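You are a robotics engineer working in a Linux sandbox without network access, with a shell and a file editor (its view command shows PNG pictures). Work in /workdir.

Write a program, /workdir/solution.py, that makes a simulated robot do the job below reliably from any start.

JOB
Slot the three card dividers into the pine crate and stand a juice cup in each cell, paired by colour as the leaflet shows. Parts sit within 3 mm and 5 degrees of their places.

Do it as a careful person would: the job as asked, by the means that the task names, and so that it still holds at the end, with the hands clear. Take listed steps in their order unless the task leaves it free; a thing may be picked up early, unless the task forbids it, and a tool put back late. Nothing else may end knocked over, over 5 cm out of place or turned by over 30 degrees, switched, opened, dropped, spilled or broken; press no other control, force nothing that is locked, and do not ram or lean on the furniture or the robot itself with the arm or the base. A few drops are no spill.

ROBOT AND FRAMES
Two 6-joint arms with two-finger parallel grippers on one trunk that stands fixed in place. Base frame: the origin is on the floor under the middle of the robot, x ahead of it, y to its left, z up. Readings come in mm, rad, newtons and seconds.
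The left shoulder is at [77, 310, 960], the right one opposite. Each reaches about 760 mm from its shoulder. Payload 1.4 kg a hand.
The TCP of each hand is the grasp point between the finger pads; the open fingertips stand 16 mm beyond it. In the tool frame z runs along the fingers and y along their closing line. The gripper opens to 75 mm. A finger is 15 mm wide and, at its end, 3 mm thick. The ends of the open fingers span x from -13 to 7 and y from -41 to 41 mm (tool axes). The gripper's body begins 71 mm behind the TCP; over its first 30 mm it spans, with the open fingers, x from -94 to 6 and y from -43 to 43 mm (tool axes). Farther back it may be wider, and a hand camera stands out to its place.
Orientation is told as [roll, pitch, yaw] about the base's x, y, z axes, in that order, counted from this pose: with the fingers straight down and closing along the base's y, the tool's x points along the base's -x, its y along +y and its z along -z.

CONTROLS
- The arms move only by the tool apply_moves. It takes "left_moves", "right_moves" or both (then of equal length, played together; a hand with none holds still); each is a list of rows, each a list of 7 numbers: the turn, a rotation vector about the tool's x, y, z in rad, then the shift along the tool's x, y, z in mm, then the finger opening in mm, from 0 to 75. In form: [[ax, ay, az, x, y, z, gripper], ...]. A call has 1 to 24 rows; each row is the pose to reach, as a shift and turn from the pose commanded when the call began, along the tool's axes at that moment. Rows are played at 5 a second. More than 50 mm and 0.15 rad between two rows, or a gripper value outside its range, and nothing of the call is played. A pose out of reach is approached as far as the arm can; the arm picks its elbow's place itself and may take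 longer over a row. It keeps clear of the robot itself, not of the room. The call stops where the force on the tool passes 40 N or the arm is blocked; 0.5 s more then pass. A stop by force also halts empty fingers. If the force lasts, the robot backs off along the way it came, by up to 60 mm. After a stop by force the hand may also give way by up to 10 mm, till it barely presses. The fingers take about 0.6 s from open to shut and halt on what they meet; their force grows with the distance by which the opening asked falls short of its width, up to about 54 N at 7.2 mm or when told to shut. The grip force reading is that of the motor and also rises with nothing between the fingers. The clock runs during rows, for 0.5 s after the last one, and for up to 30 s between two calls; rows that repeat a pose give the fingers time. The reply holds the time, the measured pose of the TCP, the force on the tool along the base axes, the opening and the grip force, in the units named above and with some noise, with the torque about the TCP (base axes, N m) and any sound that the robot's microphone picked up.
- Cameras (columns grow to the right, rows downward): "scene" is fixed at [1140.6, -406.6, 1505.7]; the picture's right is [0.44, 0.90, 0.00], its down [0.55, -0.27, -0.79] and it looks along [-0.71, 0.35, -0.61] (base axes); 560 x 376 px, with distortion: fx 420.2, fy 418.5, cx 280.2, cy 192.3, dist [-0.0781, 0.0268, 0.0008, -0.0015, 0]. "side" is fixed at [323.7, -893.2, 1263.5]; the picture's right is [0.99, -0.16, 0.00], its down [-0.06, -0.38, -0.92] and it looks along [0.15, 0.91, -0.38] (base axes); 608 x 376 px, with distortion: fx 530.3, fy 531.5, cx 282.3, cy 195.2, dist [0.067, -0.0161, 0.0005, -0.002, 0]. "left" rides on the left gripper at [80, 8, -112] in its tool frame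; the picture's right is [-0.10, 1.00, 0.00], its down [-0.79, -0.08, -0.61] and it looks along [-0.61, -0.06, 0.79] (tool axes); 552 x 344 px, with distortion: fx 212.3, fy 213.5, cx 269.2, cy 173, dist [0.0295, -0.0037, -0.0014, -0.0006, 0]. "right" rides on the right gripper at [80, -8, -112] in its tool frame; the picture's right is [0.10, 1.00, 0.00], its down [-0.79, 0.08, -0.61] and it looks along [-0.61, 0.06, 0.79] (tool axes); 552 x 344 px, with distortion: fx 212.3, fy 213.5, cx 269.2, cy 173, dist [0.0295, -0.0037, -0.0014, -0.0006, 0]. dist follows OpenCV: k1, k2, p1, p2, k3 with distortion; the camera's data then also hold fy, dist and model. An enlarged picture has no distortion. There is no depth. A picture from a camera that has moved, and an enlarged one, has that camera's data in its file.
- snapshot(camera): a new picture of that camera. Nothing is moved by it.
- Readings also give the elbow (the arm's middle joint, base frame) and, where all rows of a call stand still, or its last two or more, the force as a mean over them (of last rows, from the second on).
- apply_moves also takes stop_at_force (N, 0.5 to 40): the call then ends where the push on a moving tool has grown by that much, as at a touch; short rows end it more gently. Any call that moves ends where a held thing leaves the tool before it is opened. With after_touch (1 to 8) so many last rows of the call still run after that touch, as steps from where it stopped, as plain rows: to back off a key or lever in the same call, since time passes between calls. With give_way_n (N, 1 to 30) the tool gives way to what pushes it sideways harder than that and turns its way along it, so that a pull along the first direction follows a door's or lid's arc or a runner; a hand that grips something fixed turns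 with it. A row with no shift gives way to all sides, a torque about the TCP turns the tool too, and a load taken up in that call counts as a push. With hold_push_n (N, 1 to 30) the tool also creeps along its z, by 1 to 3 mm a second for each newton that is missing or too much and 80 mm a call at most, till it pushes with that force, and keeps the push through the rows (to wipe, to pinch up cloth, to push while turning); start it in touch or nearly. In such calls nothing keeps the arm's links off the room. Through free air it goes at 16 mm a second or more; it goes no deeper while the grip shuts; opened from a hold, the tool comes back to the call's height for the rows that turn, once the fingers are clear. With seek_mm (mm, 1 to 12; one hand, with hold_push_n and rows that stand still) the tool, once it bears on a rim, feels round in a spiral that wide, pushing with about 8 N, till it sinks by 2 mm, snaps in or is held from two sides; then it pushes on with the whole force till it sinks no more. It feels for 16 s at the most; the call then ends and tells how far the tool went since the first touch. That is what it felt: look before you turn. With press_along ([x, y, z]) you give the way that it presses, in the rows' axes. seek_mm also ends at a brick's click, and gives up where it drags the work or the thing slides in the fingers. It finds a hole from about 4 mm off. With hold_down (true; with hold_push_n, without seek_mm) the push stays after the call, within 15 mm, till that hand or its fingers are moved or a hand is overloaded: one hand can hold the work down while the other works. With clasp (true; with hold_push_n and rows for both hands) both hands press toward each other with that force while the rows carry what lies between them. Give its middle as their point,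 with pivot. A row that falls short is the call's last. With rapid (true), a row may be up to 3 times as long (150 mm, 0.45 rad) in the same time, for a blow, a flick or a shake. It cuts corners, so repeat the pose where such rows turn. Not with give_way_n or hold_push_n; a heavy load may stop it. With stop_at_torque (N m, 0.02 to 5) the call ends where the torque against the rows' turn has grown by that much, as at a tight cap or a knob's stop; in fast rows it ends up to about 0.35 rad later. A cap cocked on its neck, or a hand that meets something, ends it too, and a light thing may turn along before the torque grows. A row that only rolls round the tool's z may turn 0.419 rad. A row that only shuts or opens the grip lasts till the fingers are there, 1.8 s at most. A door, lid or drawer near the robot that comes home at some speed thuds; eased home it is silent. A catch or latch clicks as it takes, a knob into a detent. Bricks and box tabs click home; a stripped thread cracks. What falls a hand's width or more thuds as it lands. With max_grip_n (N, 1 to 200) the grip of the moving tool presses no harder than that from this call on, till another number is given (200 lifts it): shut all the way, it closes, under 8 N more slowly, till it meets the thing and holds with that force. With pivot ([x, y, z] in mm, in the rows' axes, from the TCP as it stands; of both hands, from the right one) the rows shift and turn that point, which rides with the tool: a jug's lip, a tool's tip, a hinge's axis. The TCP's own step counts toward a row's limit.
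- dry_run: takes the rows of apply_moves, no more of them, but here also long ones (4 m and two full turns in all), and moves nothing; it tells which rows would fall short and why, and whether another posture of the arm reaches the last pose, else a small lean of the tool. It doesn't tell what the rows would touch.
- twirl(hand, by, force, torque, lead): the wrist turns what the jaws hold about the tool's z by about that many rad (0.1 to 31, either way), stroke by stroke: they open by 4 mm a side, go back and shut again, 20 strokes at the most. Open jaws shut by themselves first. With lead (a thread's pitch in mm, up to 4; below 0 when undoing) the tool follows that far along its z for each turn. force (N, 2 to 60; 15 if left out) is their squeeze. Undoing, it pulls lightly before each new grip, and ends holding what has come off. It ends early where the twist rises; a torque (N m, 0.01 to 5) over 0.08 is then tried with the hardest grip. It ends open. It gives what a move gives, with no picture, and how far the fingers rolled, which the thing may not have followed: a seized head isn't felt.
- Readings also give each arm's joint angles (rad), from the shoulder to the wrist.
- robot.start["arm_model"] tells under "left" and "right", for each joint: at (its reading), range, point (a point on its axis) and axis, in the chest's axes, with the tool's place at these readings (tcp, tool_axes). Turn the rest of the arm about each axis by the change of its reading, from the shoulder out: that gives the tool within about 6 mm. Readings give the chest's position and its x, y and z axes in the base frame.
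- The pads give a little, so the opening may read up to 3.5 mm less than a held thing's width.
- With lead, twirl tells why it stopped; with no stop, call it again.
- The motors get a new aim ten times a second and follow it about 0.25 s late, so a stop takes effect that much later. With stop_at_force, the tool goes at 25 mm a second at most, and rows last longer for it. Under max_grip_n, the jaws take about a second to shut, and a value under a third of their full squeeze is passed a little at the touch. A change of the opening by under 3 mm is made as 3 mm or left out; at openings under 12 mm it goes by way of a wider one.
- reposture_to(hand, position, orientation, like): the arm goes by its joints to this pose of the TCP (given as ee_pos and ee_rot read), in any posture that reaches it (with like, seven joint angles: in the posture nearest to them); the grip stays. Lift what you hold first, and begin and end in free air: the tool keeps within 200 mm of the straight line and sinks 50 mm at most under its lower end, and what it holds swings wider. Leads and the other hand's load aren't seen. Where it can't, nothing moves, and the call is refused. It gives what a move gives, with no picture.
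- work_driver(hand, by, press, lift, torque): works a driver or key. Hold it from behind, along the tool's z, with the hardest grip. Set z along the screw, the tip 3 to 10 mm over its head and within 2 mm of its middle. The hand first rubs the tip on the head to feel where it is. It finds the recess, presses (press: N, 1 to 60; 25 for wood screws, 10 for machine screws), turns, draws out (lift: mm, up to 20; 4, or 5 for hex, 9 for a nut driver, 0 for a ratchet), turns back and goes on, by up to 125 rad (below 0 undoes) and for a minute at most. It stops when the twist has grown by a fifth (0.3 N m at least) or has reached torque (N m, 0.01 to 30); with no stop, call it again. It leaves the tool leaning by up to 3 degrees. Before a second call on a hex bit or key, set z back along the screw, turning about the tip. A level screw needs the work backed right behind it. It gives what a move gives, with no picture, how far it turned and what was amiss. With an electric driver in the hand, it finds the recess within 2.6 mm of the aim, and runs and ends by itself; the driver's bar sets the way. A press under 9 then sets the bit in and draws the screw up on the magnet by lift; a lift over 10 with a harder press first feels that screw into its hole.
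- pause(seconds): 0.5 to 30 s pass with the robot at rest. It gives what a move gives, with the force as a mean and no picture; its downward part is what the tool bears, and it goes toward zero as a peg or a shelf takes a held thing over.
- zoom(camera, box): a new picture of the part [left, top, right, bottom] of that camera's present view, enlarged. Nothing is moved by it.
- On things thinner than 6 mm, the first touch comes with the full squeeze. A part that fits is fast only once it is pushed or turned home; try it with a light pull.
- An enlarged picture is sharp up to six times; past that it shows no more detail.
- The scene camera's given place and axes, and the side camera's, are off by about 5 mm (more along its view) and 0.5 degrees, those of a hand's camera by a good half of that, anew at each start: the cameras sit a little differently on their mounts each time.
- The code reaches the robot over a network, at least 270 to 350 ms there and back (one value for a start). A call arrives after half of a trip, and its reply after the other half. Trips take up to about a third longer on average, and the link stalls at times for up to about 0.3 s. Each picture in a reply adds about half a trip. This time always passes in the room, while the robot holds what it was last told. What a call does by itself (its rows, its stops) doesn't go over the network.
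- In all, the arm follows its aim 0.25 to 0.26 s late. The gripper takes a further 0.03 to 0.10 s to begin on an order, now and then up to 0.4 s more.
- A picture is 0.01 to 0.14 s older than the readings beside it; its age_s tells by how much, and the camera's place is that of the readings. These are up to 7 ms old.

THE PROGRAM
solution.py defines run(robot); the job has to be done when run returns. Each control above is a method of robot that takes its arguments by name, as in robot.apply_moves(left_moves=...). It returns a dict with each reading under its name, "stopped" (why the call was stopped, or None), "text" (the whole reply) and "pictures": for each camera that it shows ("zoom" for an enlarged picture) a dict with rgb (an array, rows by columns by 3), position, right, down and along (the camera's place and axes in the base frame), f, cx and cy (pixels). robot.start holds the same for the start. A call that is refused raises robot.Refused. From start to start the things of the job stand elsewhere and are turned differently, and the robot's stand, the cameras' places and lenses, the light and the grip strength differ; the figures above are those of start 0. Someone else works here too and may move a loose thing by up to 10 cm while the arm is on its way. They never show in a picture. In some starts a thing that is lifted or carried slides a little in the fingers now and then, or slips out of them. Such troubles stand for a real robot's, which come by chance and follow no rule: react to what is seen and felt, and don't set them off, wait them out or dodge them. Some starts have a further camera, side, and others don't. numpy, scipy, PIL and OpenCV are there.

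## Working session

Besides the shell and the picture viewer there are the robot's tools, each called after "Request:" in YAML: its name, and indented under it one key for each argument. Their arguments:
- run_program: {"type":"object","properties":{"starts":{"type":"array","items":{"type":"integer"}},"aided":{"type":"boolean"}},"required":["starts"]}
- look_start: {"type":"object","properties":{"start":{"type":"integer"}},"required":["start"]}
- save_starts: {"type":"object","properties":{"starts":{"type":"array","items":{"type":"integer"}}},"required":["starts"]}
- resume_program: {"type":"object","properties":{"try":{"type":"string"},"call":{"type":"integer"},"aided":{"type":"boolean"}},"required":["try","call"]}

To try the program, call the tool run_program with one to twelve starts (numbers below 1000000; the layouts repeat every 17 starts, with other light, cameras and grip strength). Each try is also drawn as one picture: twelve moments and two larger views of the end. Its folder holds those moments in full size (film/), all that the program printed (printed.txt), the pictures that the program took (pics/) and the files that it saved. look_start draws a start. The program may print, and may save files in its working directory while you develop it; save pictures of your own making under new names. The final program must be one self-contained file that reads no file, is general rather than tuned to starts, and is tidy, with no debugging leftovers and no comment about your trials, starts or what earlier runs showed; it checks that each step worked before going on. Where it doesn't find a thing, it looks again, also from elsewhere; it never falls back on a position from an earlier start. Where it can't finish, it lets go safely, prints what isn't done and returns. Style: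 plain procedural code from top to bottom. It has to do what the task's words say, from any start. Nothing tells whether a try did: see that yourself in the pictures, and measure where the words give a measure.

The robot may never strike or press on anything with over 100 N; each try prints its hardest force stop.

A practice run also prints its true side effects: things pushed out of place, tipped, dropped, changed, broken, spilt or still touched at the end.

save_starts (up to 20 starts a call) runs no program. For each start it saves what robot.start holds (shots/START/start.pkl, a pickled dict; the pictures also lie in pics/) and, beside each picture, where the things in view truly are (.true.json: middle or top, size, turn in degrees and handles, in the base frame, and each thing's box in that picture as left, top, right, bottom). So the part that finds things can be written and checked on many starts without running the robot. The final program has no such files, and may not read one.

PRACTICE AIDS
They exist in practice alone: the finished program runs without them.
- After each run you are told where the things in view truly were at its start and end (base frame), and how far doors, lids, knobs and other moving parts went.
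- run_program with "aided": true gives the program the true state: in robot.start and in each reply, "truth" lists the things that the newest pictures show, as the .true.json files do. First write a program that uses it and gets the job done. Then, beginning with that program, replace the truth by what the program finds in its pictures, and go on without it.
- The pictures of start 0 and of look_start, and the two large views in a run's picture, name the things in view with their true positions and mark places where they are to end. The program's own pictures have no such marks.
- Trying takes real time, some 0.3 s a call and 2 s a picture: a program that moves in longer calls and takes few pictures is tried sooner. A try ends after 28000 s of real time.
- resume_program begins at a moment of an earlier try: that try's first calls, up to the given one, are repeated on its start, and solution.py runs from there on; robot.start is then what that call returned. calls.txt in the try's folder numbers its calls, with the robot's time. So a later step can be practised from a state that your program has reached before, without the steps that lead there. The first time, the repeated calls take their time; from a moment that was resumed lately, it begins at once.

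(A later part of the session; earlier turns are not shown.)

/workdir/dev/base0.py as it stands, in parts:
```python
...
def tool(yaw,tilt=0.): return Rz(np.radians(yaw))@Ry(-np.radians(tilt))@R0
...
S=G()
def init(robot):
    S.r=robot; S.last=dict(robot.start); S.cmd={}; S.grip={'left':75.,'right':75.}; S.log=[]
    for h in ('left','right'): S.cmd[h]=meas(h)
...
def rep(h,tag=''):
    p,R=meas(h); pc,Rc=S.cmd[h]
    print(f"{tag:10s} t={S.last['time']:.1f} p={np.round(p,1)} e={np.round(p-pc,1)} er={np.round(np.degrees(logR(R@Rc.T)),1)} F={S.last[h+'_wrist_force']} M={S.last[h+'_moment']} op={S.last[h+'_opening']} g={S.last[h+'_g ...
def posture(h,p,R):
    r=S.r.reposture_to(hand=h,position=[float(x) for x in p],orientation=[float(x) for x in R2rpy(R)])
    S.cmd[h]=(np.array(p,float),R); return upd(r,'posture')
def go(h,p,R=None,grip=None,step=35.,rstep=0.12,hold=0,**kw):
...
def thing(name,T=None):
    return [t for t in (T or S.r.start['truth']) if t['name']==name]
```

```bash
cd /workdir; d=$(ls -d runs/* | tail -1); ls $d $d/pics | head -40; cat $d/printed.txt | cut -c1-260
```

```text
runs/003_start15:
calls.txt
film
film.png
log.pkl
pics
printed.txt
solution.py

runs/003_start15/pics:
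000_left.json
000_left.png
000_right.json
000_right.png
000_scene.json
000_scene.png
000_side.json
000_side.png
003_left.json
003_left.png
004_zoom.json
004_zoom.png
{'name': 'pine cup crate', 'centre': [568.0, 177.0, 766.0], 'size': [218.0, 149.0, 52.0], 'yaw': -89.0, 'tilt': 0, 'foot_top_z': [740.0, 792.0]}
time: 1.3
left_ee_pos: [348.9, 301.8, 960.0]
left_ee_rot: [0.0, -0.005, -0.035]
left_wrist_force: [-2.7, -0.5, -0.6]
left_moment: [0.06, -0.02, -0.02]
left_opening: 75.0
left_grip_force: 0.0
left_joint angles: [-0.002, 0.229, 0.0, 1.648, 1.258, 1.571, -0.037]
left_elbow: [140.1, 300.0, 1217.2]
right_ee_pos: [256.5, -467.2, 967.2]
right_ee_rot: [-0.007, 0.007, -0.012]
right_wrist_force: [0.4, 0.0, -0.5]
right_moment: [-0.05, -0.01, 0.03]
right_opening: 75.0
right_grip_force: 0.1
right_joint angles: [-0.602, 0.084, 0.0, 1.792, 1.269, 1.581, -0.592]
right_elbow: [95.0, -323.9, 1223.2]
chest position: [-0.0, 0.0, 959.9]
chest axes: [[1.0, -0.0001, 0.0], [0.0001, 1.0, 0.0], [0.0, 0.0, 1.0]]
[]
time: 3.3
left_ee_pos: [493.4, 199.0, 899.7]
left_ee_rot: [-0.002, -0.409, -0.016]
left_wrist_force: [-1.7, 1.0, 0.2]
left_moment: [-0.01, 0.08, -0.02]
left_opening: 75.0
left_grip_force: 0.0
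left_joint angles: [0.241, 0.492, 0.0, 1.536, 0.714, 1.658, 0.206]
left_elbow: [201.0, 265.2, 1192.9]
right_ee_pos: [256.5, -467.0, 967.2]
right_ee_rot: [-0.007, 0.007, -0.012]
right_wrist_force: [-0.4, 0.6, -0.1]
right_moment: [0.0, 0.03, -0.01]
right_opening: 75.0
right_grip_force: 0.0
right_joint angles: [-0.602, 0.084, 0.0, 1.792, 1.269, 1.581, -0.592]
right_elbow: [95.0, -323.9, 1223.2]
left joints allow a turn about the tool's z of: [2.269, -1.745]
chest position: [-0.0, 0.0, 959.9]
chest axes: [[1.0, 0.0, 0.0], [0.0, 1.0, 0.0], [0.0, 0.0, 1.0]]
[]
           t=3.3 p=[493.4 199.  899.7] e=[-6.6 -1.  -0.3] er=[-0.1  1.6 -1. ] F=[-1.7, 1.0, 0.2] M=[-0.01, 0.08, -0.02] op=75.0 g=0.0 stop=None
taken dict_keys(['stopped', 'text', 'taken', 'truth', 'pictures'])
2.02 times; it has an f, cx and cy of its own dict_keys(['stopped', 'text', '2.02 times; it has an f, cx and cy of its own', 'truth', 'pictures'])
{'stopped': None, 'text': "left hand would fall short: row 2, 3 (row 2: the arm can't take that pose from this posture; short by 91.0 mm and 0.0 rad; no clear posture reaches the last pose from here)", 'left hand would fall short': "row 2, 3 (row 2: the arm ca
time: 6.3
left_ee_pos: [497.3, 198.9, 900.5]
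left_ee_rot: [-0.002, -0.424, -0.01]
left_wrist_force: [-3.1, 1.0, -0.6]
left_mean force: [-3.65, 1.1, -0.38]
left_moment: [0.0, 0.05, -0.06]
left_opening: 75.0
left_grip_force: 0.0
left_joint angles: [0.241, 0.494, 0.0, 1.534, 0.7, 1.663, 0.211]
left_elbow: [201.0, 265.2, 1192.9]
right_ee_pos: [256.5, -467.0, 967.2]
right_ee_rot: [-0.007, 0.007, -0.012]
right_wrist_force: [0.3, 0.1, 1.1]
right_mean force: [0.2, -0.54, 0.34]
right_moment: [-0.03, 0.01, 0.0]
right_opening: 75.0
right_grip_force: 0.1
right_joint angles: [-0.602, 0.084, 0.0, 1.792, 1.269, 1.581, -0.592]
right_elbow: [95.0, -323.9, 1223.2]
chest position: [-0.0, 0.0, 959.9]
chest axes: [[1.0, 0.0, 0.0], [0.0, 1.0, 0.0], [0.0, 0.0, 1.0]]
           t=6.3 p=[497.3 198.9 900.5] e=[-2.7 -1.1  0.5] er=[-0.1  0.7 -0.6] F=[-3.1, 1.0, -0.6] M=[0.0, 0.05, -0.06] op=75.0 g=0.0 stop=None
0 1        t=7.4 p=[499.  198.4 900.3] e=[-2.  -1.6  0.3] er=[-0.1  0.7 -0.6] F=[-3.2, 0.7, 0.3] M=[-0.03, 0.07, -0.03] op=75.0 g=0.1 stop=None
0 2        t=8.4 p=[500.2 198.3 900.7] e=[-1.8 -1.7  0.7] er=[-0.1  0.4 -0.6] F=[-2.8, 1.5, 0.0] M=[-0.03, 0.02, -0.04] op=75.0 g=0.0 stop=None
0 3        t=9.4 p=[501.  199.2 900.9] e=[-2.  -0.8  0.9] er=[-0.1  0.3 -0.4] F=[-3.1, 0.7, -0.9] M=[-0.03, 0.01, -0.05] op=75.0 g=0.0 stop=None
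0 4        t=10.5 p=[502.6 198.2 901. ] e=[-1.4 -1.8  1. ] er=[-0.2  0.2 -0.5] F=[-3.1, 1.2, -0.6] M=[-0.03, 0.02, -0.03] op=75.0 g=0.0 stop=None
0 6        t=11.5 p=[506.3 197.8 902.1] e=[ 0.3 -2.2  2.1] er=[-0.3 -0.1 -0.4] F=[-3.4, 0.8, -0.7] M=[-0.03, -0.01, -0.02] op=75.0 g=0.1 stop=None
0 8        t=12.6 p=[507.9 199.2 902.1] e=[-0.1 -0.8  2.1] er=[-0.3 -0.2 -0.3] F=[-4.6, 1.7, -1.6] M=[-0.04, -0.04, -0.01] op=75.0 g=0.1 stop=None
0 10       t=13.6 p=[510.4 198.6 901.8] e=[ 0.4 -1.4  1.8] er=[-0.3 -0.4 -0.2] F=[-4.2, 0.6, -0.6] M=[-0.02, -0.02, -0.08] op=75.0 g=0.0 stop=None
0 9        t=14.6 p=[510.1 198.2 902. ] e=[ 1.1 -1.8  2. ] er=[-0.3 -0.4 -0.4] F=[1.2, 0.5, 1.8] M=[-0.03, -0.04, 0.0] op=75.0 g=0.1 stop=None
0 8        t=15.7 p=[509.1 198.4 900.7] e=[ 1.1 -1.6  0.7] er=[-0.3 -0.2 -0.3] F=[2.8, -1.0, 0.7] M=[-0.03, 0.01, -0.02] op=75.0 g=0.2 stop=None
0 7        t=16.7 p=[508.  198.5 900. ] e=[ 1.  -1.5  0. ] er=[-0.2  0.  -0.4] F=[2.9, -0.7, 0.0] M=[-0.02, -0.03, -0.02] op=75.0 g=0.0 stop=None
0 6        t=17.7 p=[506.4 198.8 898.5] e=[ 0.4 -1.2 -1.5] er=[-0.1  0.3 -0.3] F=[4.6, -1.5, -0.6] M=[-0.01, 0.0, -0.03] op=75.0 g=0.0 stop=None
0 4        t=18.8 p=[502.8 199.3 897.4] e=[-1.2 -0.7 -2.6] er=[-0.1  0.6 -0.4] F=[4.0, -1.8, 0.3] M=[-0.01, 0.01, 0.0] op=75.0 g=0.0 stop=None
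0 2        t=19.8 p=[500.8 199.5 897.6] e=[-1.2 -0.5 -2.4] er=[ 0.   0.7 -0.4] F=[4.6, -0.6, 0.1] M=[-0.04, 0.02, -0.02] op=75.0 g=0.1 stop=None
0 0        t=20.8 p=[498.5 199.1 897.9] e=[-1.5 -0.9 -2.1] er=[ 0.   0.8 -0.5] F=[3.9, -2.2, -0.5] M=[-0.02, 0.05, -0.01] op=75.0 g=0.0 stop=None
0 -2       t=21.8 p=[495.9 199.3 898.7] e=[-2.1 -0.7 -1.3] er=[ 0.   0.8 -0.6] F=[3.7, -0.5, 0.3] M=[0.0, 0.07, -0.02] op=75.0 g=0.1 stop=None
0 0        t=22.8 p=[496.3 199.6 898.6] e=[-3.7 -0.4 -1.4] er=[ 0.   0.8 -0.5] F=[-1.4, 1.1, -1.2] M=[-0.01, 0.02, -0.02] op=75.0 g=0.1 stop=None
1 1        t=23.8 p=[497.4 200.4 899.1] e=[-2.6 -0.6 -0.9] er=[ 0.   0.6 -0.4] F=[-1.8, 0.7, -1.8] M=[0.02, 0.07, -0.03] op=75.0 g=0.0 stop=None
1 2        t=24.8 p=[497.4 201.5 898.8] e=[-2.6 -0.5 -1.2] er=[ 0.   0.6 -0.3] F=[2.2, 0.2, 0.3] M=[-0.02, 0.04, -0.03] op=75.0 g=0.0 stop=None
1 3        t=25.8 p=[497.7 201.9 899. ] e=[-2.3 -1.1 -1. ] er=[ 0.   0.5 -0.2] F=[3.3, -1.4, -0.2] M=[-0.02, 0.04, -0.06] op=75.0 g=0.1 stop=None
1 4        t=26.8 p=[497.8 202.8 898.7] e=[-2.2 -1.2 -1.3] er=[ 0.   0.6 -0.1] F=[3.1, -1.6, 0.4] M=[-0.05, 0.06, 0.03] op=75.0 g=0.1 stop=None
1 6        t=27.9 p=[497.6 205.5 897.4] e=[-2.4 -0.5 -2.6] er=[-0.   0.7  0.2] F=[2.7, -1.1, 0.1] M=[0.0, 0.06, 0.01] op=75.0 g=0.1 stop=None
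1 8        t=29.0 p=[498.4 207.1 897.9] e=[-1.6 -0.9 -2.1] er=[-0.   0.6  0.4] F=[2.3, -1.0, -0.5] M=[-0.02, 0.02, 0.05] op=75.0 g=0.1 stop=None
1 10       t=30.0 p=[497.8 209.1 897.8] e=[-2.2 -0.9 -2.2] er=[-0.   0.6  0.4] F=[4.5, -1.5, -0.9] M=[0.01, 0.04, 0.0] op=75.0 g=0.1 stop=None
1 9        t=31.0 p=[498.  208.8 897.9] e=[-2.  -0.2 -2.1] er=[-0.   0.6  0.4] F=[1.7, -0.3, -0.2] M=[0.0, 0.02, 0.03] op=75.0 g=0.0 stop=None
1 8        t=32.1 p=[499.  208.1 898.6] e=[-1.   0.1 -1.4] er=[-0.   0.4  0.3] F=[-1.2, 0.5, -0.6] M=[0.0, 0.03, 0.04] op=75.0 g=0.1 stop=None
1 7        t=33.1 p=[499.1 207.  898.7] e=[-0.9  0.  -1.3] er=[-0.   0.4  0.2] F=[-1.5, 0.5, -1.5] M=[0.01, 0.02, 0.0] op=75.0 g=0.1 stop=None
1 6        t=34.2 p=[499.  206.2 898.9] e=[-1.   0.2 -1.1] er=[-0.   0.3  0.1] F=[-1.9, 1.4, -0.9] M=[0.0, 0.01, 0.03] op=75.0 g=0.0 stop=None
1 4        t=35.2 p=[498.9 204.5 899.3] e=[-1.1  0.5 -0.7] er=[ 0.   0.3 -0.1] F=[-1.7, 1.1, -1.2] M=[-0.04, 0.02, -0.01] op=75.0 g=0.0 stop=None
1 2        t=36.2 p=[499.6 202.  900.3] e=[-0.4  0.   0.3] er=[-0.1  0.1 -0.3] F=[-2.5, 1.3, -1.4] M=[-0.01, -0.01, -0.03] op=75.0 g=0.0 stop=None
1 0        t=37.2 p=[500.4 199.9 901.3] e=[ 0.4 -0.1  1.3] er=[-0.1 -0.1 -0.6] F=[-4.4, 1.8, -0.3] M=[-0.03, 0.02, -0.05] op=75.0 g=0.0 stop=None
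1 -2       t=38.3 p=[499.8 198.1 901.4] e=[-0.2  0.1  1.4] er=[-0.2 -0.1 -0.7] F=[-0.6, 0.6, 0.4] M=[-0.02, 0.01, -0.04] op=75.0 g=0.1 stop=None
1 0        t=39.4 p=[500.2 198.9 901.5] e=[ 0.2 -1.1  1.5] er=[-0.2 -0.1 -0.5] F=[-0.8, -0.5, 0.3] M=[-0.01, 0.04, -0.01] op=75.0 g=0.1 stop=None
2 1        t=40.4 p=[500.2 199.3 901.7] e=[ 0.2 -0.7  0.7] er=[-0.2 -0.1 -0.5] F=[-0.4, -0.7, -0.1] M=[-0.03, -0.01, -0.01] op=75.0 g=0.1 stop=None
2 2        t=41.4 p=[500.3 199.3 901.7] e=[ 0.3 -0.7 -0.3] er=[-0.2 -0.1 -0.5] F=[-0.1, 1.3, 0.2] M=[-0.03, -0.03, -0.07] op=75.0 g=0.1 stop=None
2 3        t=42.5 p=[500.3 199.  902. ] e=[ 0.3 -1.  -1. ] er=[-0.2 -0.2 -0.5] F=[-1.6, 0.6, -1.3] M=[-0.07, -0.04, -0.02] op=75.0 g=0.1 stop=None
2 4        t=43.5 p=[500.8 199.2 903.1] e=[ 0.8 -0.8 -0.9] er=[-0.2 -0.2 -0.5] F=[-1.1, -0.1, -1.8] M=[-0.03, -0.04, -0.01] op=75.0 g=0.1 stop=None
2 6        t=44.5 p=[500.7 198.4 904.7] e=[ 0.7 -1.6 -1.3] er=[-0.2 -0.2 -0.6] F=[-1.5, -0.1, -1.4] M=[0.01, 0.0, -0.01] op=75.0 g=0.1 stop=None
2 8        t=45.6 p=[500.6 198.9 906. ] e=[ 0.6 -1.1 -2. ] er=[-0.2 -0.1 -0.5] F=[-0.8, -0.4, -0.9] M=[-0.04, -0.04, -0.03] op=75.0 g=0.0 stop=None
2 10       t=46.6 p=[500.6 198.6 907.4] e=[ 0.6 -1.4 -2.6] er=[-0.2 -0.1 -0.6] F=[0.0, 0.3, -1.6] M=[0.0, -0.03, -0.03] op=75.0 g=0.1 stop=None
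2 9        t=47.6 p=[500.5 199.2 907.1] e=[ 0.5 -0.8 -1.9] er=[-0.1  0.  -0.4] F=[2.1, -0.1, -0.6] M=[-0.01, 0.0, -0.03] op=75.0 g=0.1 stop=None
2 8        t=48.6 p=[500.2 198.7 907. ] e=[ 0.2 -1.3 -1. ] er=[-0.1  0.1 -0.6] F=[2.8, -1.9, 0.3] M=[-0.01, -0.02, -0.04] op=75.0 g=0.1 stop=None
2 7        t=49.7 p=[499.6 199.2 906.1] e=[-0.4 -0.8 -0.9] er=[-0.1  0.2 -0.6] F=[3.4, -0.2, 0.8] M=[-0.06, 0.04, -0.02] op=75.0 g=0.1 stop=None
2 6        t=50.7 p=[497.9 199.5 904.2] e=[-2.1 -0.5 -1.8] er=[ 0.   0.5 -0.5] F=[3.3, -1.2, 0.9] M=[-0.01, 0.02, -0.02] op=75.0 g=0.0 stop=None
2 4        t=51.8 p=[498.3 199.8 903.7] e=[-1.7 -0.2 -0.3] er=[ 0.   0.4 -0.5] F=[1.3, 0.0, 1.7] M=[0.01, 0.06, 0.0] op=75.0 g=0.1 stop=None
2 2        t=52.9 p=[498.5 199.2 902.8] e=[-1.5 -0.8  0.8] er=[ 0.   0.4 -0.5] F=[1.6, -1.3, 0.9] M=[-0.02, 0.04, -0.04] op=75.0 g=0.0 stop=None
2 0        t=53.9 p=[498.  199.6 901.1] e=[-2.  -0.4  1.1] er=[ 0.   0.4 -0.5] F=[1.4, 0.7, 1.1] M=[-0.01, 0.05, -0.05] op=75.0 g=0.0 stop=None
2 -2       t=54.9 p=[498.5 198.9 899.6] e=[-1.5 -1.1  1.6] er=[-0.1  0.3 -0.6] F=[-0.1, 0.2, 0.7] M=[-0.02, 0.04, -0.02] op=75.0 g=0.0 stop=None
2 0        t=56.0 p=[498.6 199.1 899.4] e=[-1.4 -0.9 -0.6] er=[-0.1  0.2 -0.6] F=[-0.6, 0.3, -0.3] M=[0.0, -0.03, -0.04] op=75.0 g=0.1 stop=None
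```

```bash
cd /workdir; cat > mont.py <<'E'
import sys,cv2,numpy as np
def mont(fs,out,cols=3,scale=1.0,label=True):
    ims=[]
    for f in fs:
        im=cv2.imread(f) if isinstance(f,str) else f
        if scale!=1: im=cv2.resize(im,None,fx=scale,fy=scale,interpolation=cv2.INTER_CUBIC if scale>1 else cv2.INTER_AREA)
        if label and isinstance(f,str): cv2.putText(im,f.split('/')[-1][:-4],(3,12),0,0.45,(255,0,255),1)
        ims.append(im)
    H=max(i.shape[0] for i in ims); W=max(i.shape[1] for i in ims)
    rows=(len(ims)+cols-1)//cols
    M=np.zeros((rows*H,min(cols,len(ims))*W,3),np.uint8)
    for k,im in enumerate(ims): M[k//cols*H:k//cols*H+im.shape[0],k%cols*W:k%cols*W+im.shape[1]]=im
    cv2.imwrite(out,M)
if __name__=='__main__':
    mont(sys.argv[3:],'v/a.png',int(sys.argv[1]),float(sys.argv[2]))
E
python3 mont.py 2 1 runs/003_start15/pics/003_left.png runs/003_start15/pics/004_zoom.png; cat runs/003_start15/pics/004_zoom.json
```

```text
{"position": [378.5, 209.5, 969.2], "right": [0.1001, 0.9942, 0.038], "down": [0.4649, -0.0804, 0.8817], "along": [0.8797, -0.0706, -0.4703], "f": 429.4, "cx": 262.3, "cy": 344.6, "age_s": 0.029}
```

View /workdir/v/a.png

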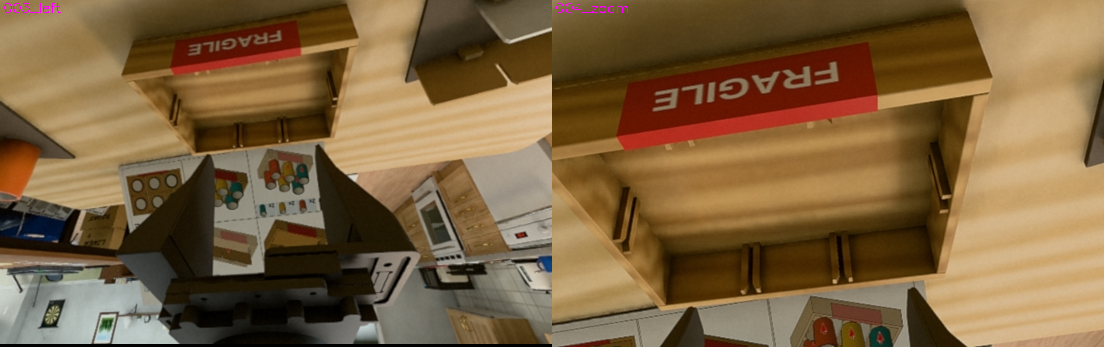

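```bash
cd /workdir; cat > dev/e2.py <<'E'
def proj(cam,P):
    d=np.asarray(P,float)-cam['position']; z=d@cam['along']
    return np.array([cam['cx']+cam['f']*(d@cam['right'])/z, cam['cy']+cam['f']*(d@cam['down'])/z])
def zoomat(cam,P,k):
    c=S.r.snapshot(camera=cam)['pictures'][cam] if cam in('left','right') else S.r.start['pictures'][cam]
    H,W=c['rgb'].shape[:2]; u=proj(c,P); w,h=W/k/2,H/k/2
    u=np.clip(u,[w,h],[W-w,H-h])
    return S.r.zoom(camera=cam,box=[int(u[0]-w),int(u[1]-h),int(u[0]+w),int(u[1]+h)])
def show(names):
    T=S.r.snapshot(camera='scene')['truth']
    print([(t['name'],t['centre'],t['yaw'],t['tilt']) for t in T if any(n in t['name'] for n in names)])
def run(robot):
    init(robot)
    c=thing('pine cup crate')[0]; a=np.radians(c['yaw']+90); n=np.array([np.cos(a),np.sin(a),0])
    h='left'
    posture(h,[350,300,960],tool(0,0))
    C=np.array(c['centre']); W=C-n*71; W[2]=792
    go(h,W+[0,0,60],tool(c['yaw']+90-90,0),grip=50,hold=3); rep(h)
    robot.snapshot(camera='left')
    go(h,W+[0,0,-2],step=10,hold=3); rep(h)
    go(h,W+[0,0,-2],grip=0,hold=5,max_grip_n=20); rep(h)
    robot.snapshot(camera='left')
    for k in range(1,5):
        go(h,W+[-30*k,0,-2],step=6,hold=3); rep(h)
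        if S.last['stopped']: break
    show(['crate'])
    go(h,S.cmd[h][0],grip=40,hold=4)
    go(h,S.cmd[h][0]+[0,0,90],hold=1)
    d=min(thing('short divider'),key=lambda t:t['centre'][0]); D=np.array(d['centre']); D[2]=800
    go(h,D+[0,0,70],tool(d['yaw'],0),hold=3); rep(h)
    robot.snapshot(camera='left')
    go(h,D,step=10,hold=3); rep(h)
    robot.snapshot(camera='left')
    go(h,D,grip=0,hold=6); rep(h)
    robot.snapshot(camera='left')
    for k in range(1,5):
        go(h,D+[-10*k,0,0],step=3,hold=3); rep(h)
        if S.last['stopped']: break
    robot.snapshot(camera='left')
    show(['divider'])
    go(h,S.cmd[h][0],grip=40,hold=4)
    go(h,S.cmd[h][0]+[0,0,90],hold=1)
    pickle.dump(S.log,open('log.pkl','wb'))
E
cat dev/base0.py dev/e2.py > solution.py
```

```text
(no output)
```

Request:
run_program:
  starts: [0]
  aided: true

```text
start 0: the program ran to its end; ended at 54 s after 27 calls; force stops 0; side effects: none; picture: runs/004_start0/film.png
truly, at the start (base frame, mm): pine cup crate middle [556.0, 158.0, 766.0], turned -100.0 degrees; long divider middle [521.0, 455.0, 777.0], turned -70.0 degrees; short divider middle [408.0, 414.0, 777.0], turned -70.0 degrees; short divider middle [464.0, 435.0, 777.0], turned -70.0 degrees; juice cup middle [543.0, -272.0, 790.0], turned -90.0 degrees; juice cup middle [458.0, -184.0, 790.0], turned -90.0 degrees; juice cup middle [629.0, -272.0, 790.0], turned -90.0 degrees; juice cup middle [544.0, -184.0, 790.0], turned -90.0 degrees; juice cup middle [457.0, -272.0, 790.0], turned -90.0 degrees; juice cup middle [630.0, -184.0, 790.0], turned -90.0 degrees; divider board middle [464.0, 435.0, 751.0], turned -70.0 degrees
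truly, at the end (base frame, mm): pine cup crate middle [449.0, 157.0, 766.0], turned -101.0 degrees; long divider middle [493.0, 452.0, 777.0], turned -70.0 degrees; short divider middle [377.0, 414.0, 777.0], turned -70.0 degrees; short divider middle [436.0, 432.0, 777.0], turned -70.0 degrees; juice cup middle [543.0, -272.0, 790.0], turned -90.0 degrees; juice cup middle [458.0, -184.0, 790.0], turned -90.0 degrees; juice cup middle [629.0, -272.0, 790.0], turned -90.0 degrees; juice cup middle [544.0, -184.0, 790.0], turned -90.0 degrees; juice cup middle [457.0, -272.0, 790.0], turned -90.0 degrees; juice cup middle [630.0, -184.0, 790.0], turned -90.0 degrees; divider board middle [436.0, 432.0, 751.0], turned -70.0 degrees
           t=5.8 p=[483.1 170.3 853. ] e=[-3. -0.  1.] er=[-0.2  0.2  0.5] F=[-3.6, 2.1, 0.5] M=[0.01, 0.03, 0.04] op=49.9 g=0.0 stop=None
           t=9.1 p=[485.1 169.2 792.4] e=[-1.  -1.1  2.4] er=[-0.3 -0.1  0.5] F=[0.4, 0.7, 1.7] M=[-0.01, 0.06, 0.05] op=49.9 g=0.1 stop=None
           t=13.9 p=[484.6 169.4 791.6] e=[-1.5 -0.9  1.6] er=[-0.2  0.2  0.2] F=[2.1, -1.0, 4.7] M=[-0.1, 0.2, -0.01] op=6.7 g=45.3 stop=None
           t=16.9 p=[463.8 169.2 791.4] e=[ 7.7 -1.1  1.4] er=[-0.3 -1.6 -0.4] F=[4.8, -1.0, 2.9] M=[-0.1, 0.08, 0.03] op=6.7 g=45.2 stop=None
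           t=19.3 p=[433.6 169.5 791.1] e=[ 7.5 -0.8  1.1] er=[-0.2 -1.5 -0.5] F=[4.5, -0.9, 2.5] M=[-0.09, 0.1, 0.03] op=6.7 g=45.2 stop=None
           t=21.8 p=[404.6 169.6 791.1] e=[ 8.5 -0.7  1.1] er=[-0.1 -1.7 -0.6] F=[4.1, -0.6, 4.1] M=[-0.15, 0.15, -0.03] op=6.7 g=45.7 stop=None
           t=24.2 p=[373.2 169.5 790.9] e=[ 7.1 -0.8  0.9] er=[ 0.  -1.5 -0.6] F=[4.1, 0.1, 3.7] M=[-0.03, 0.15, -0.01] op=6.7 g=46.0 stop=None
[('pine cup crate', [447.0, 157.0, 770.0], -101.0, 3), ('cup crate leaflet', [793.0, 68.0, 873.0], -86.0, 0)]
           t=31.4 p=[408.1 415.  870.8] e=[0.1 1.  0.8] er=[ 0.2 -0.3  0.3] F=[-2.6, -0.4, -0.3] M=[0.04, 0.01, 0.02] op=39.7 g=0.0 stop=None
           t=34.7 p=[406.9 414.9 802.2] e=[-1.1  0.9  2.2] er=[0.2 0.2 0.3] F=[0.0, -0.1, 1.4] M=[0.02, 0.03, 0.02] op=39.7 g=0.1 stop=None
           t=39.5 p=[406.2 414.1 800.2] e=[-1.8  0.1  0.2] er=[0.2 0.3 0.2] F=[0.9, -0.6, 2.1] M=[-0.16, -0.07, 0.0] op=2.4 g=23.3 stop=None
           t=42.3 p=[403.1 415.3 800.2] e=[5.1 1.3 0.2] er=[ 0.6 -1.2  0.3] F=[3.5, -0.1, 0.5] M=[0.05, -0.01, 0.02] op=2.4 g=24.0 stop=None
           t=44.6 p=[394.8 415.6 800.2] e=[6.8 1.6 0.2] er=[ 0.5 -1.4  0. ] F=[3.4, -1.0, 0.4] M=[0.02, 0.0, 0.0] op=2.4 g=23.4 stop=None
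           t=46.8 p=[383.8 415.  800. ] e=[5.8 1.  0. ] er=[ 0.5 -1.1 -0. ] F=[4.0, 0.8, -0.6] M=[0.05, 0.01, 0.02] op=2.4 g=23.3 stop=None
           t=49.1 p=[373.4 415.5 799.9] e=[ 5.4  1.5 -0.1] er=[ 0.6 -1.3 -0. ] F=[3.1, -0.7, -0.2] M=[0.06, -0.04, 0.04] op=2.4 g=23.3 stop=None
[('long divider', [493.0, 452.0, 777.0], -70.0, 0), ('short divider', [377.0, 414.0, 777.0], -70.0, 3), ('short divider', [436.0, 432.0, 777.0], -70.0, 0), ('divider board', [436.0, 432.0, 751.0], -70.0, 0)]
```

```bash
cd /workdir; d=$(ls -d runs/* | tail -1); head -4 $d/printed.txt | cut -c1-260; python3 mont.py 3 1 $(ls $d/pics/*.png | grep -v 000_)
```

```text
           t=5.8 p=[483.1 170.3 853. ] e=[-3. -0.  1.] er=[-0.2  0.2  0.5] F=[-3.6, 2.1, 0.5] M=[0.01, 0.03, 0.04] op=49.9 g=0.0 stop=None
           t=9.1 p=[485.1 169.2 792.4] e=[-1.  -1.1  2.4] er=[-0.3 -0.1  0.5] F=[0.4, 0.7, 1.7] M=[-0.01, 0.06, 0.05] op=49.9 g=0.1 stop=None
           t=13.9 p=[484.6 169.4 791.6] e=[-1.5 -0.9  1.6] er=[-0.2  0.2  0.2] F=[2.1, -1.0, 4.7] M=[-0.1, 0.2, -0.01] op=6.7 g=45.3 stop=None
           t=16.9 p=[463.8 169.2 791.4] e=[ 7.7 -1.1  1.4] er=[-0.3 -1.6 -0.4] F=[4.8, -1.0, 2.9] M=[-0.1, 0.08, 0.03] op=6.7 g=45.2 stop=None
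```

View /workdir/v/a.png

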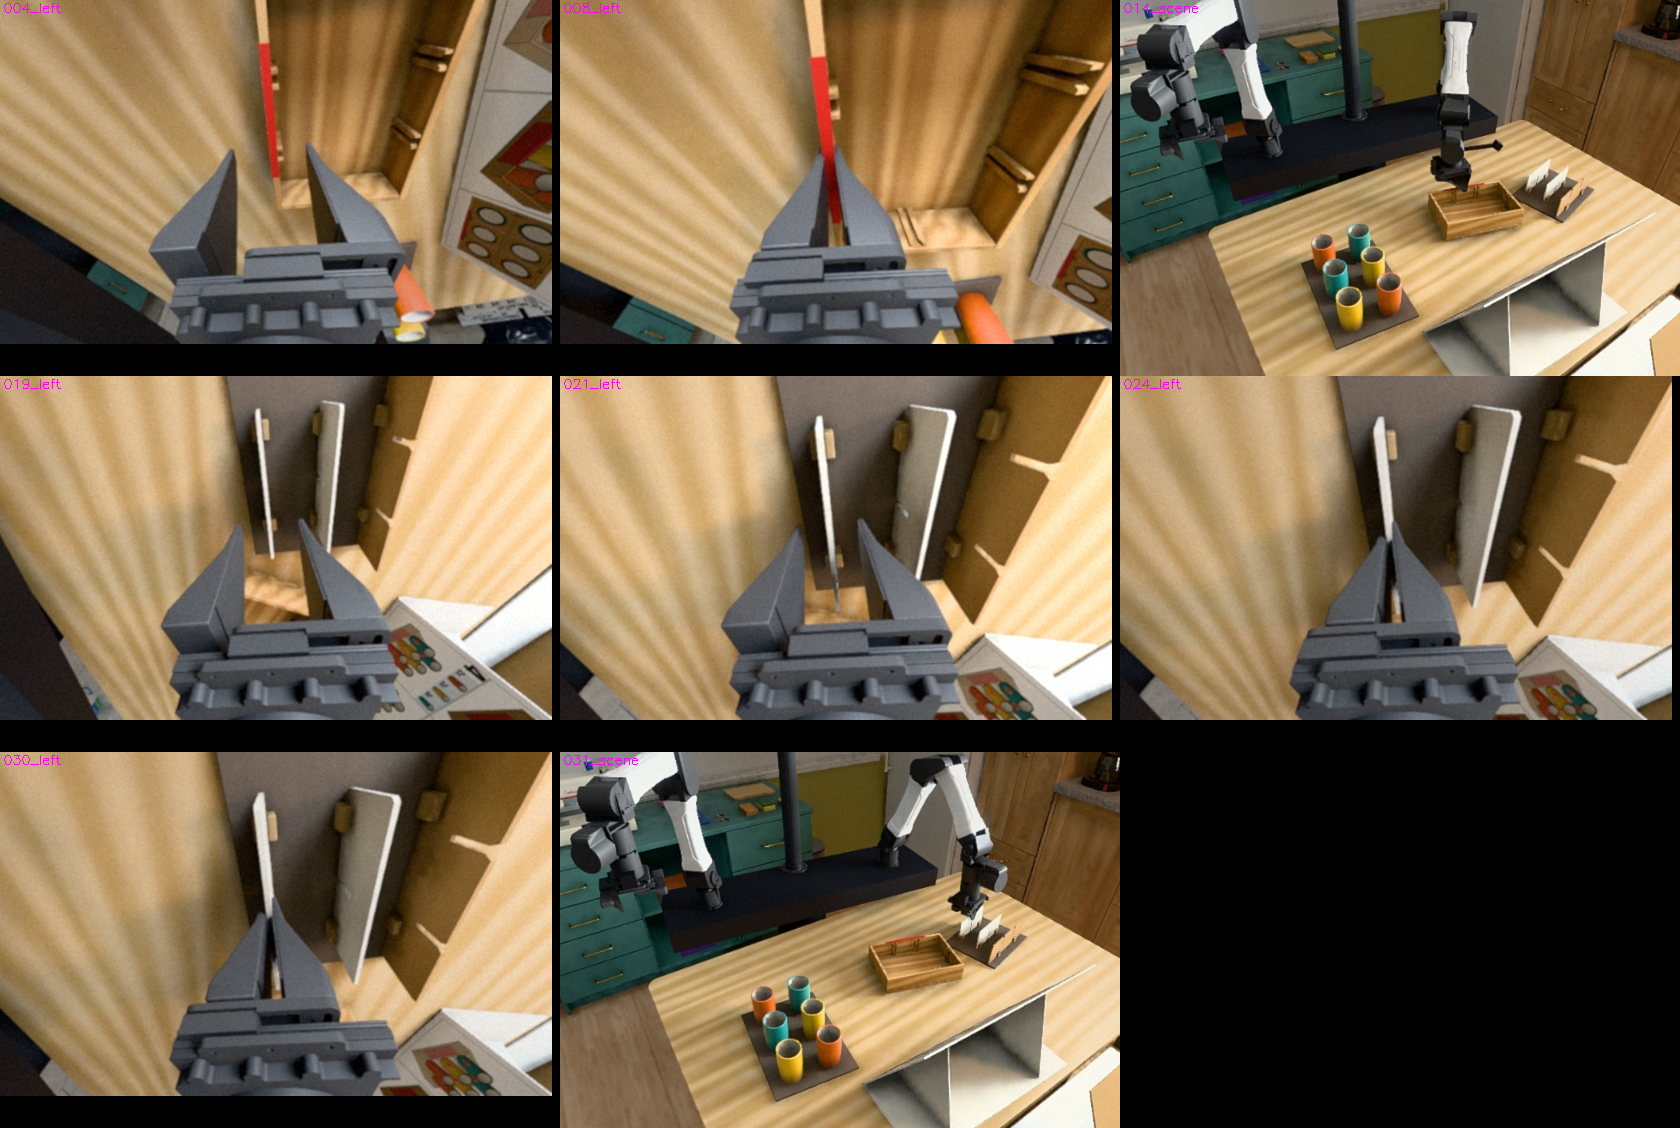

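```bash
cd /workdir; cat > dev/e3.py <<'E'
def proj(cam,P):
    d=np.asarray(P,float)-cam['position']; z=d@cam['along']
    return np.array([cam['cx']+cam['f']*(d@cam['right'])/z, cam['cy']+cam['f']*(d@cam['down'])/z])
def zoomat(cam,P,k,c=None):
    if c is None: c=S.r.start['pictures'][cam]
    H,W=c['rgb'].shape[:2]; u=proj(c,P); w,h=W/k/2,H/k/2
    u=np.clip(u,[w,h],[W-w,H-h])
    return S.r.zoom(camera=cam,box=[int(u[0]-w),int(u[1]-h),int(u[0]+w),int(u[1]+h)])
def snap(h): return S.r.snapshot(camera=h)['pictures'][h]
def run(robot):
    init(robot)
    c=thing('pine cup crate')[0]; a=np.radians(c['yaw']); ex=np.array([np.cos(a),np.sin(a),0]); ey=np.array([-np.sin(a),np.cos(a),0])
    h='left'
    posture(h,[350,300,960],tool(0,0))
    C=np.array(c['centre']); C[2]=0; Z=np.array([0,0,1.])
    go(h,C-ex*30-ey*20+Z*850,tool(c['yaw'],0),grip=75,hold=6); rep(h)
    p=snap(h); zoomat(h,C-ex*100+Z*785,4,p); zoomat(h,C+ex*100+Z*775,5,p); zoomat(h,C-ex*34+ey*66+Z*775,4,p)
    go(h,C-ey*10+Z*850,tool(c['yaw']+90,10),hold=6); rep(h)
    p=snap(h); zoomat(h,C+ey*66+Z*775,3,p); zoomat(h,C-ey*66+Z*785,2.2,p); zoomat(h,C+ey*66+ex*34+Z*775,6,p)
    go(h,C+ey*15+Z*830,tool(c['yaw']+90,25),hold=6); rep(h)
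    p=snap(h); zoomat(h,C+ey*66+ex*34+Z*775,6,p); zoomat(h,C+ey*66-ex*34+Z*775,6,p); zoomat(h,C-ex*100+Z*775,4,p)
    go(h,S.cmd[h][0]+Z*70)
    d=thing('divider board')[0]; D=np.array(d['centre']); D[2]=0; a=np.radians(d['yaw']); ex=np.array([np.cos(a),np.sin(a),0]); ey=np.array([-np.sin(a),np.cos(a),0])
    go(h,D-ey*40+Z*880,tool(d['yaw']+90,15),hold=6); rep(h)
    p=snap(h); zoomat(h,D-ey*60+Z*777,2,p); zoomat(h,D+ey*60+Z*790,2,p); zoomat(h,D-ey*60+Z*765,6,p);  zoomat(h,D-ey*60+ex*55+Z*765,5,p); zoomat(h,D+ey*60+ex*34+Z*795,6,p)
    h='right'
    d=thing('cup board')[0]; D=np.array(d['centre']); D[2]=0
    posture(h,[350,-300,960],tool(0,0))
    go(h,D+[-20,0,910],tool(0,15),hold=6); rep(h)
    p=snap(h); 
    cu=min(thing('juice cup'),key=lambda t:t['centre'][0]); zoomat(h,cu['centre'],2.5,p)
    zoomat('scene',np.array(c['centre'])+[60,0,0],6)
    pickle.dump(S.log,open('log.pkl','wb'))
E
cat dev/base0.py dev/e3.py > solution.py
```

```text
(no output)
```

Request:
run_program:
  starts: [15]
  aided: true

```text
start 15: the program ran to its end; ended at 33 s after 29 calls; force stops 0; side effects: none; picture: runs/005_start15/film.png
truly, at the start (base frame, mm): pine cup crate middle [568.0, 177.0, 766.0], turned -89.0 degrees; long divider middle [547.0, 477.0, 777.0], turned -76.0 degrees; short divider middle [430.0, 449.0, 777.0], turned -76.0 degrees; short divider middle [489.0, 463.0, 777.0], turned -76.0 degrees; juice cup middle [527.0, -290.0, 790.0], turned -103.0 degrees; juice cup middle [464.0, -184.0, 790.0], turned -103.0 degrees; juice cup middle [611.0, -310.0, 790.0], turned -103.0 degrees; juice cup middle [548.0, -204.0, 790.0], turned -103.0 degrees; juice cup middle [443.0, -270.0, 790.0], turned -103.0 degrees; juice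 cup middle [631.0, -224.0, 790.0], turned -103.0 degrees; divider board middle [489.0, 463.0, 751.0], turned -76.0 degrees; cup board middle [537.0, -247.0, 743.0], turned -103.0 degrees
truly, at the end (base frame, mm): pine cup crate middle [568.0, 177.0, 766.0], turned -89.0 degrees; long divider middle [547.0, 477.0, 777.0], turned -76.0 degrees; short divider middle [430.0, 449.0, 777.0], turned -76.0 degrees; short divider middle [489.0, 463.0, 777.0], turned -76.0 degrees; juice cup middle [527.0, -290.0, 790.0], turned -103.0 degrees; juice cup middle [464.0, -184.0, 790.0], turned -103.0 degrees; juice cup middle [611.0, -310.0, 790.0], turned -103.0 degrees; juice cup middle [548.0, -204.0, 790.0], turned -103.0 degrees; juice cup middle [443.0, -270.0, 790.0], turned -103.0 degrees; juice cup middle [631.0, -224.0, 790.0], turned -103.0 degrees; divider board middle [489.0, 463.0, 751.0], turned -76.0 degrees; cup board middle [537.0, -247.0, 743.0], turned -103.0 degrees; cup crate leaflet middle [803.0, 83.0, 873.0], turned -84.0 degrees
           t=5.9 p=[549.2 206.9 851.6] e=[1.7 0.3 1.6] er=[-0.4 -0.3  0.7] F=[-4.7, 1.9, 0.1] M=[-0.01, -0.02, 0.06] op=75.0 g=0.1 stop=None
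           t=12.6 p=[555.6 177.  847.2] e=[-2.4  0.2 -2.8] er=[-0.   0.9 -0.6] F=[5.6, -1.1, -0.8] M=[0.02, 0.01, -0.08] op=75.0 g=0.1 stop=None
           t=17.1 p=[579.6 176.5 826.6] e=[-3.4 -0.8 -3.4] er=[-0.2  0.8 -0.2] F=[4.9, -1.1, -0.4] M=[0.01, 0.06, -0.04] op=75.0 g=0.0 stop=None
           t=24.0 p=[450.9 455.4 879.4] e=[ 0.7  2.1 -0.6] er=[ 0.4 -0.2  0.6] F=[0.5, 0.3, 0.7] M=[0.05, -0.03, 0.04] op=75.0 g=0.1 stop=None
           t=31.4 p=[ 513.4 -246.   910.7] e=[-3.6  1.   0.7] er=[0.3 0.5 0.8] F=[-4.0, 0.5, -1.0] M=[-0.02, 0.04, 0.0] op=75.0 g=0.1 stop=None
```

```bash
cd /workdir; d=$(ls -d runs/* | tail -1); fs=($(ls $d/pics/*.png | grep -v 000_)); python3 mont.py 3 1 ${fs[@]:12}; mv v/a.png v/b.png;  python3 mont.py 3 1 ${fs[@]:0:12}
```

```text
(no output)
```

View /workdir/v/a.png

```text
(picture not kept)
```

View /workdir/v/b.png

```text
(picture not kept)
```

```bash
cd /workdir; ls . dev runs; ls runs/005_start15/pics | grep png | tr '\n' ' '
```

```text
.:
dev
mont.py
pics
runs
shots
show_starts.py
solution.py
start0
v

dev:
base0.py
e1.py
e2.py
e3.py

runs:
002_start15
003_start15
004_start0
005_start15
000_left.png 000_right.png 000_scene.png 000_side.png 004_left.png 005_zoom.png 006_zoom.png 007_zoom.png 010_left.png 011_zoom.png 012_zoom.png 013_zoom.png 015_left.png 016_zoom.png 018_zoom.png 019_zoom.png 023_left.png 024_zoom.png 025_zoom.png 026_zoom.png 027_zoom.png 028_zoom.png 032_right.png 033_zoom.png 034_zoom.png 
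```

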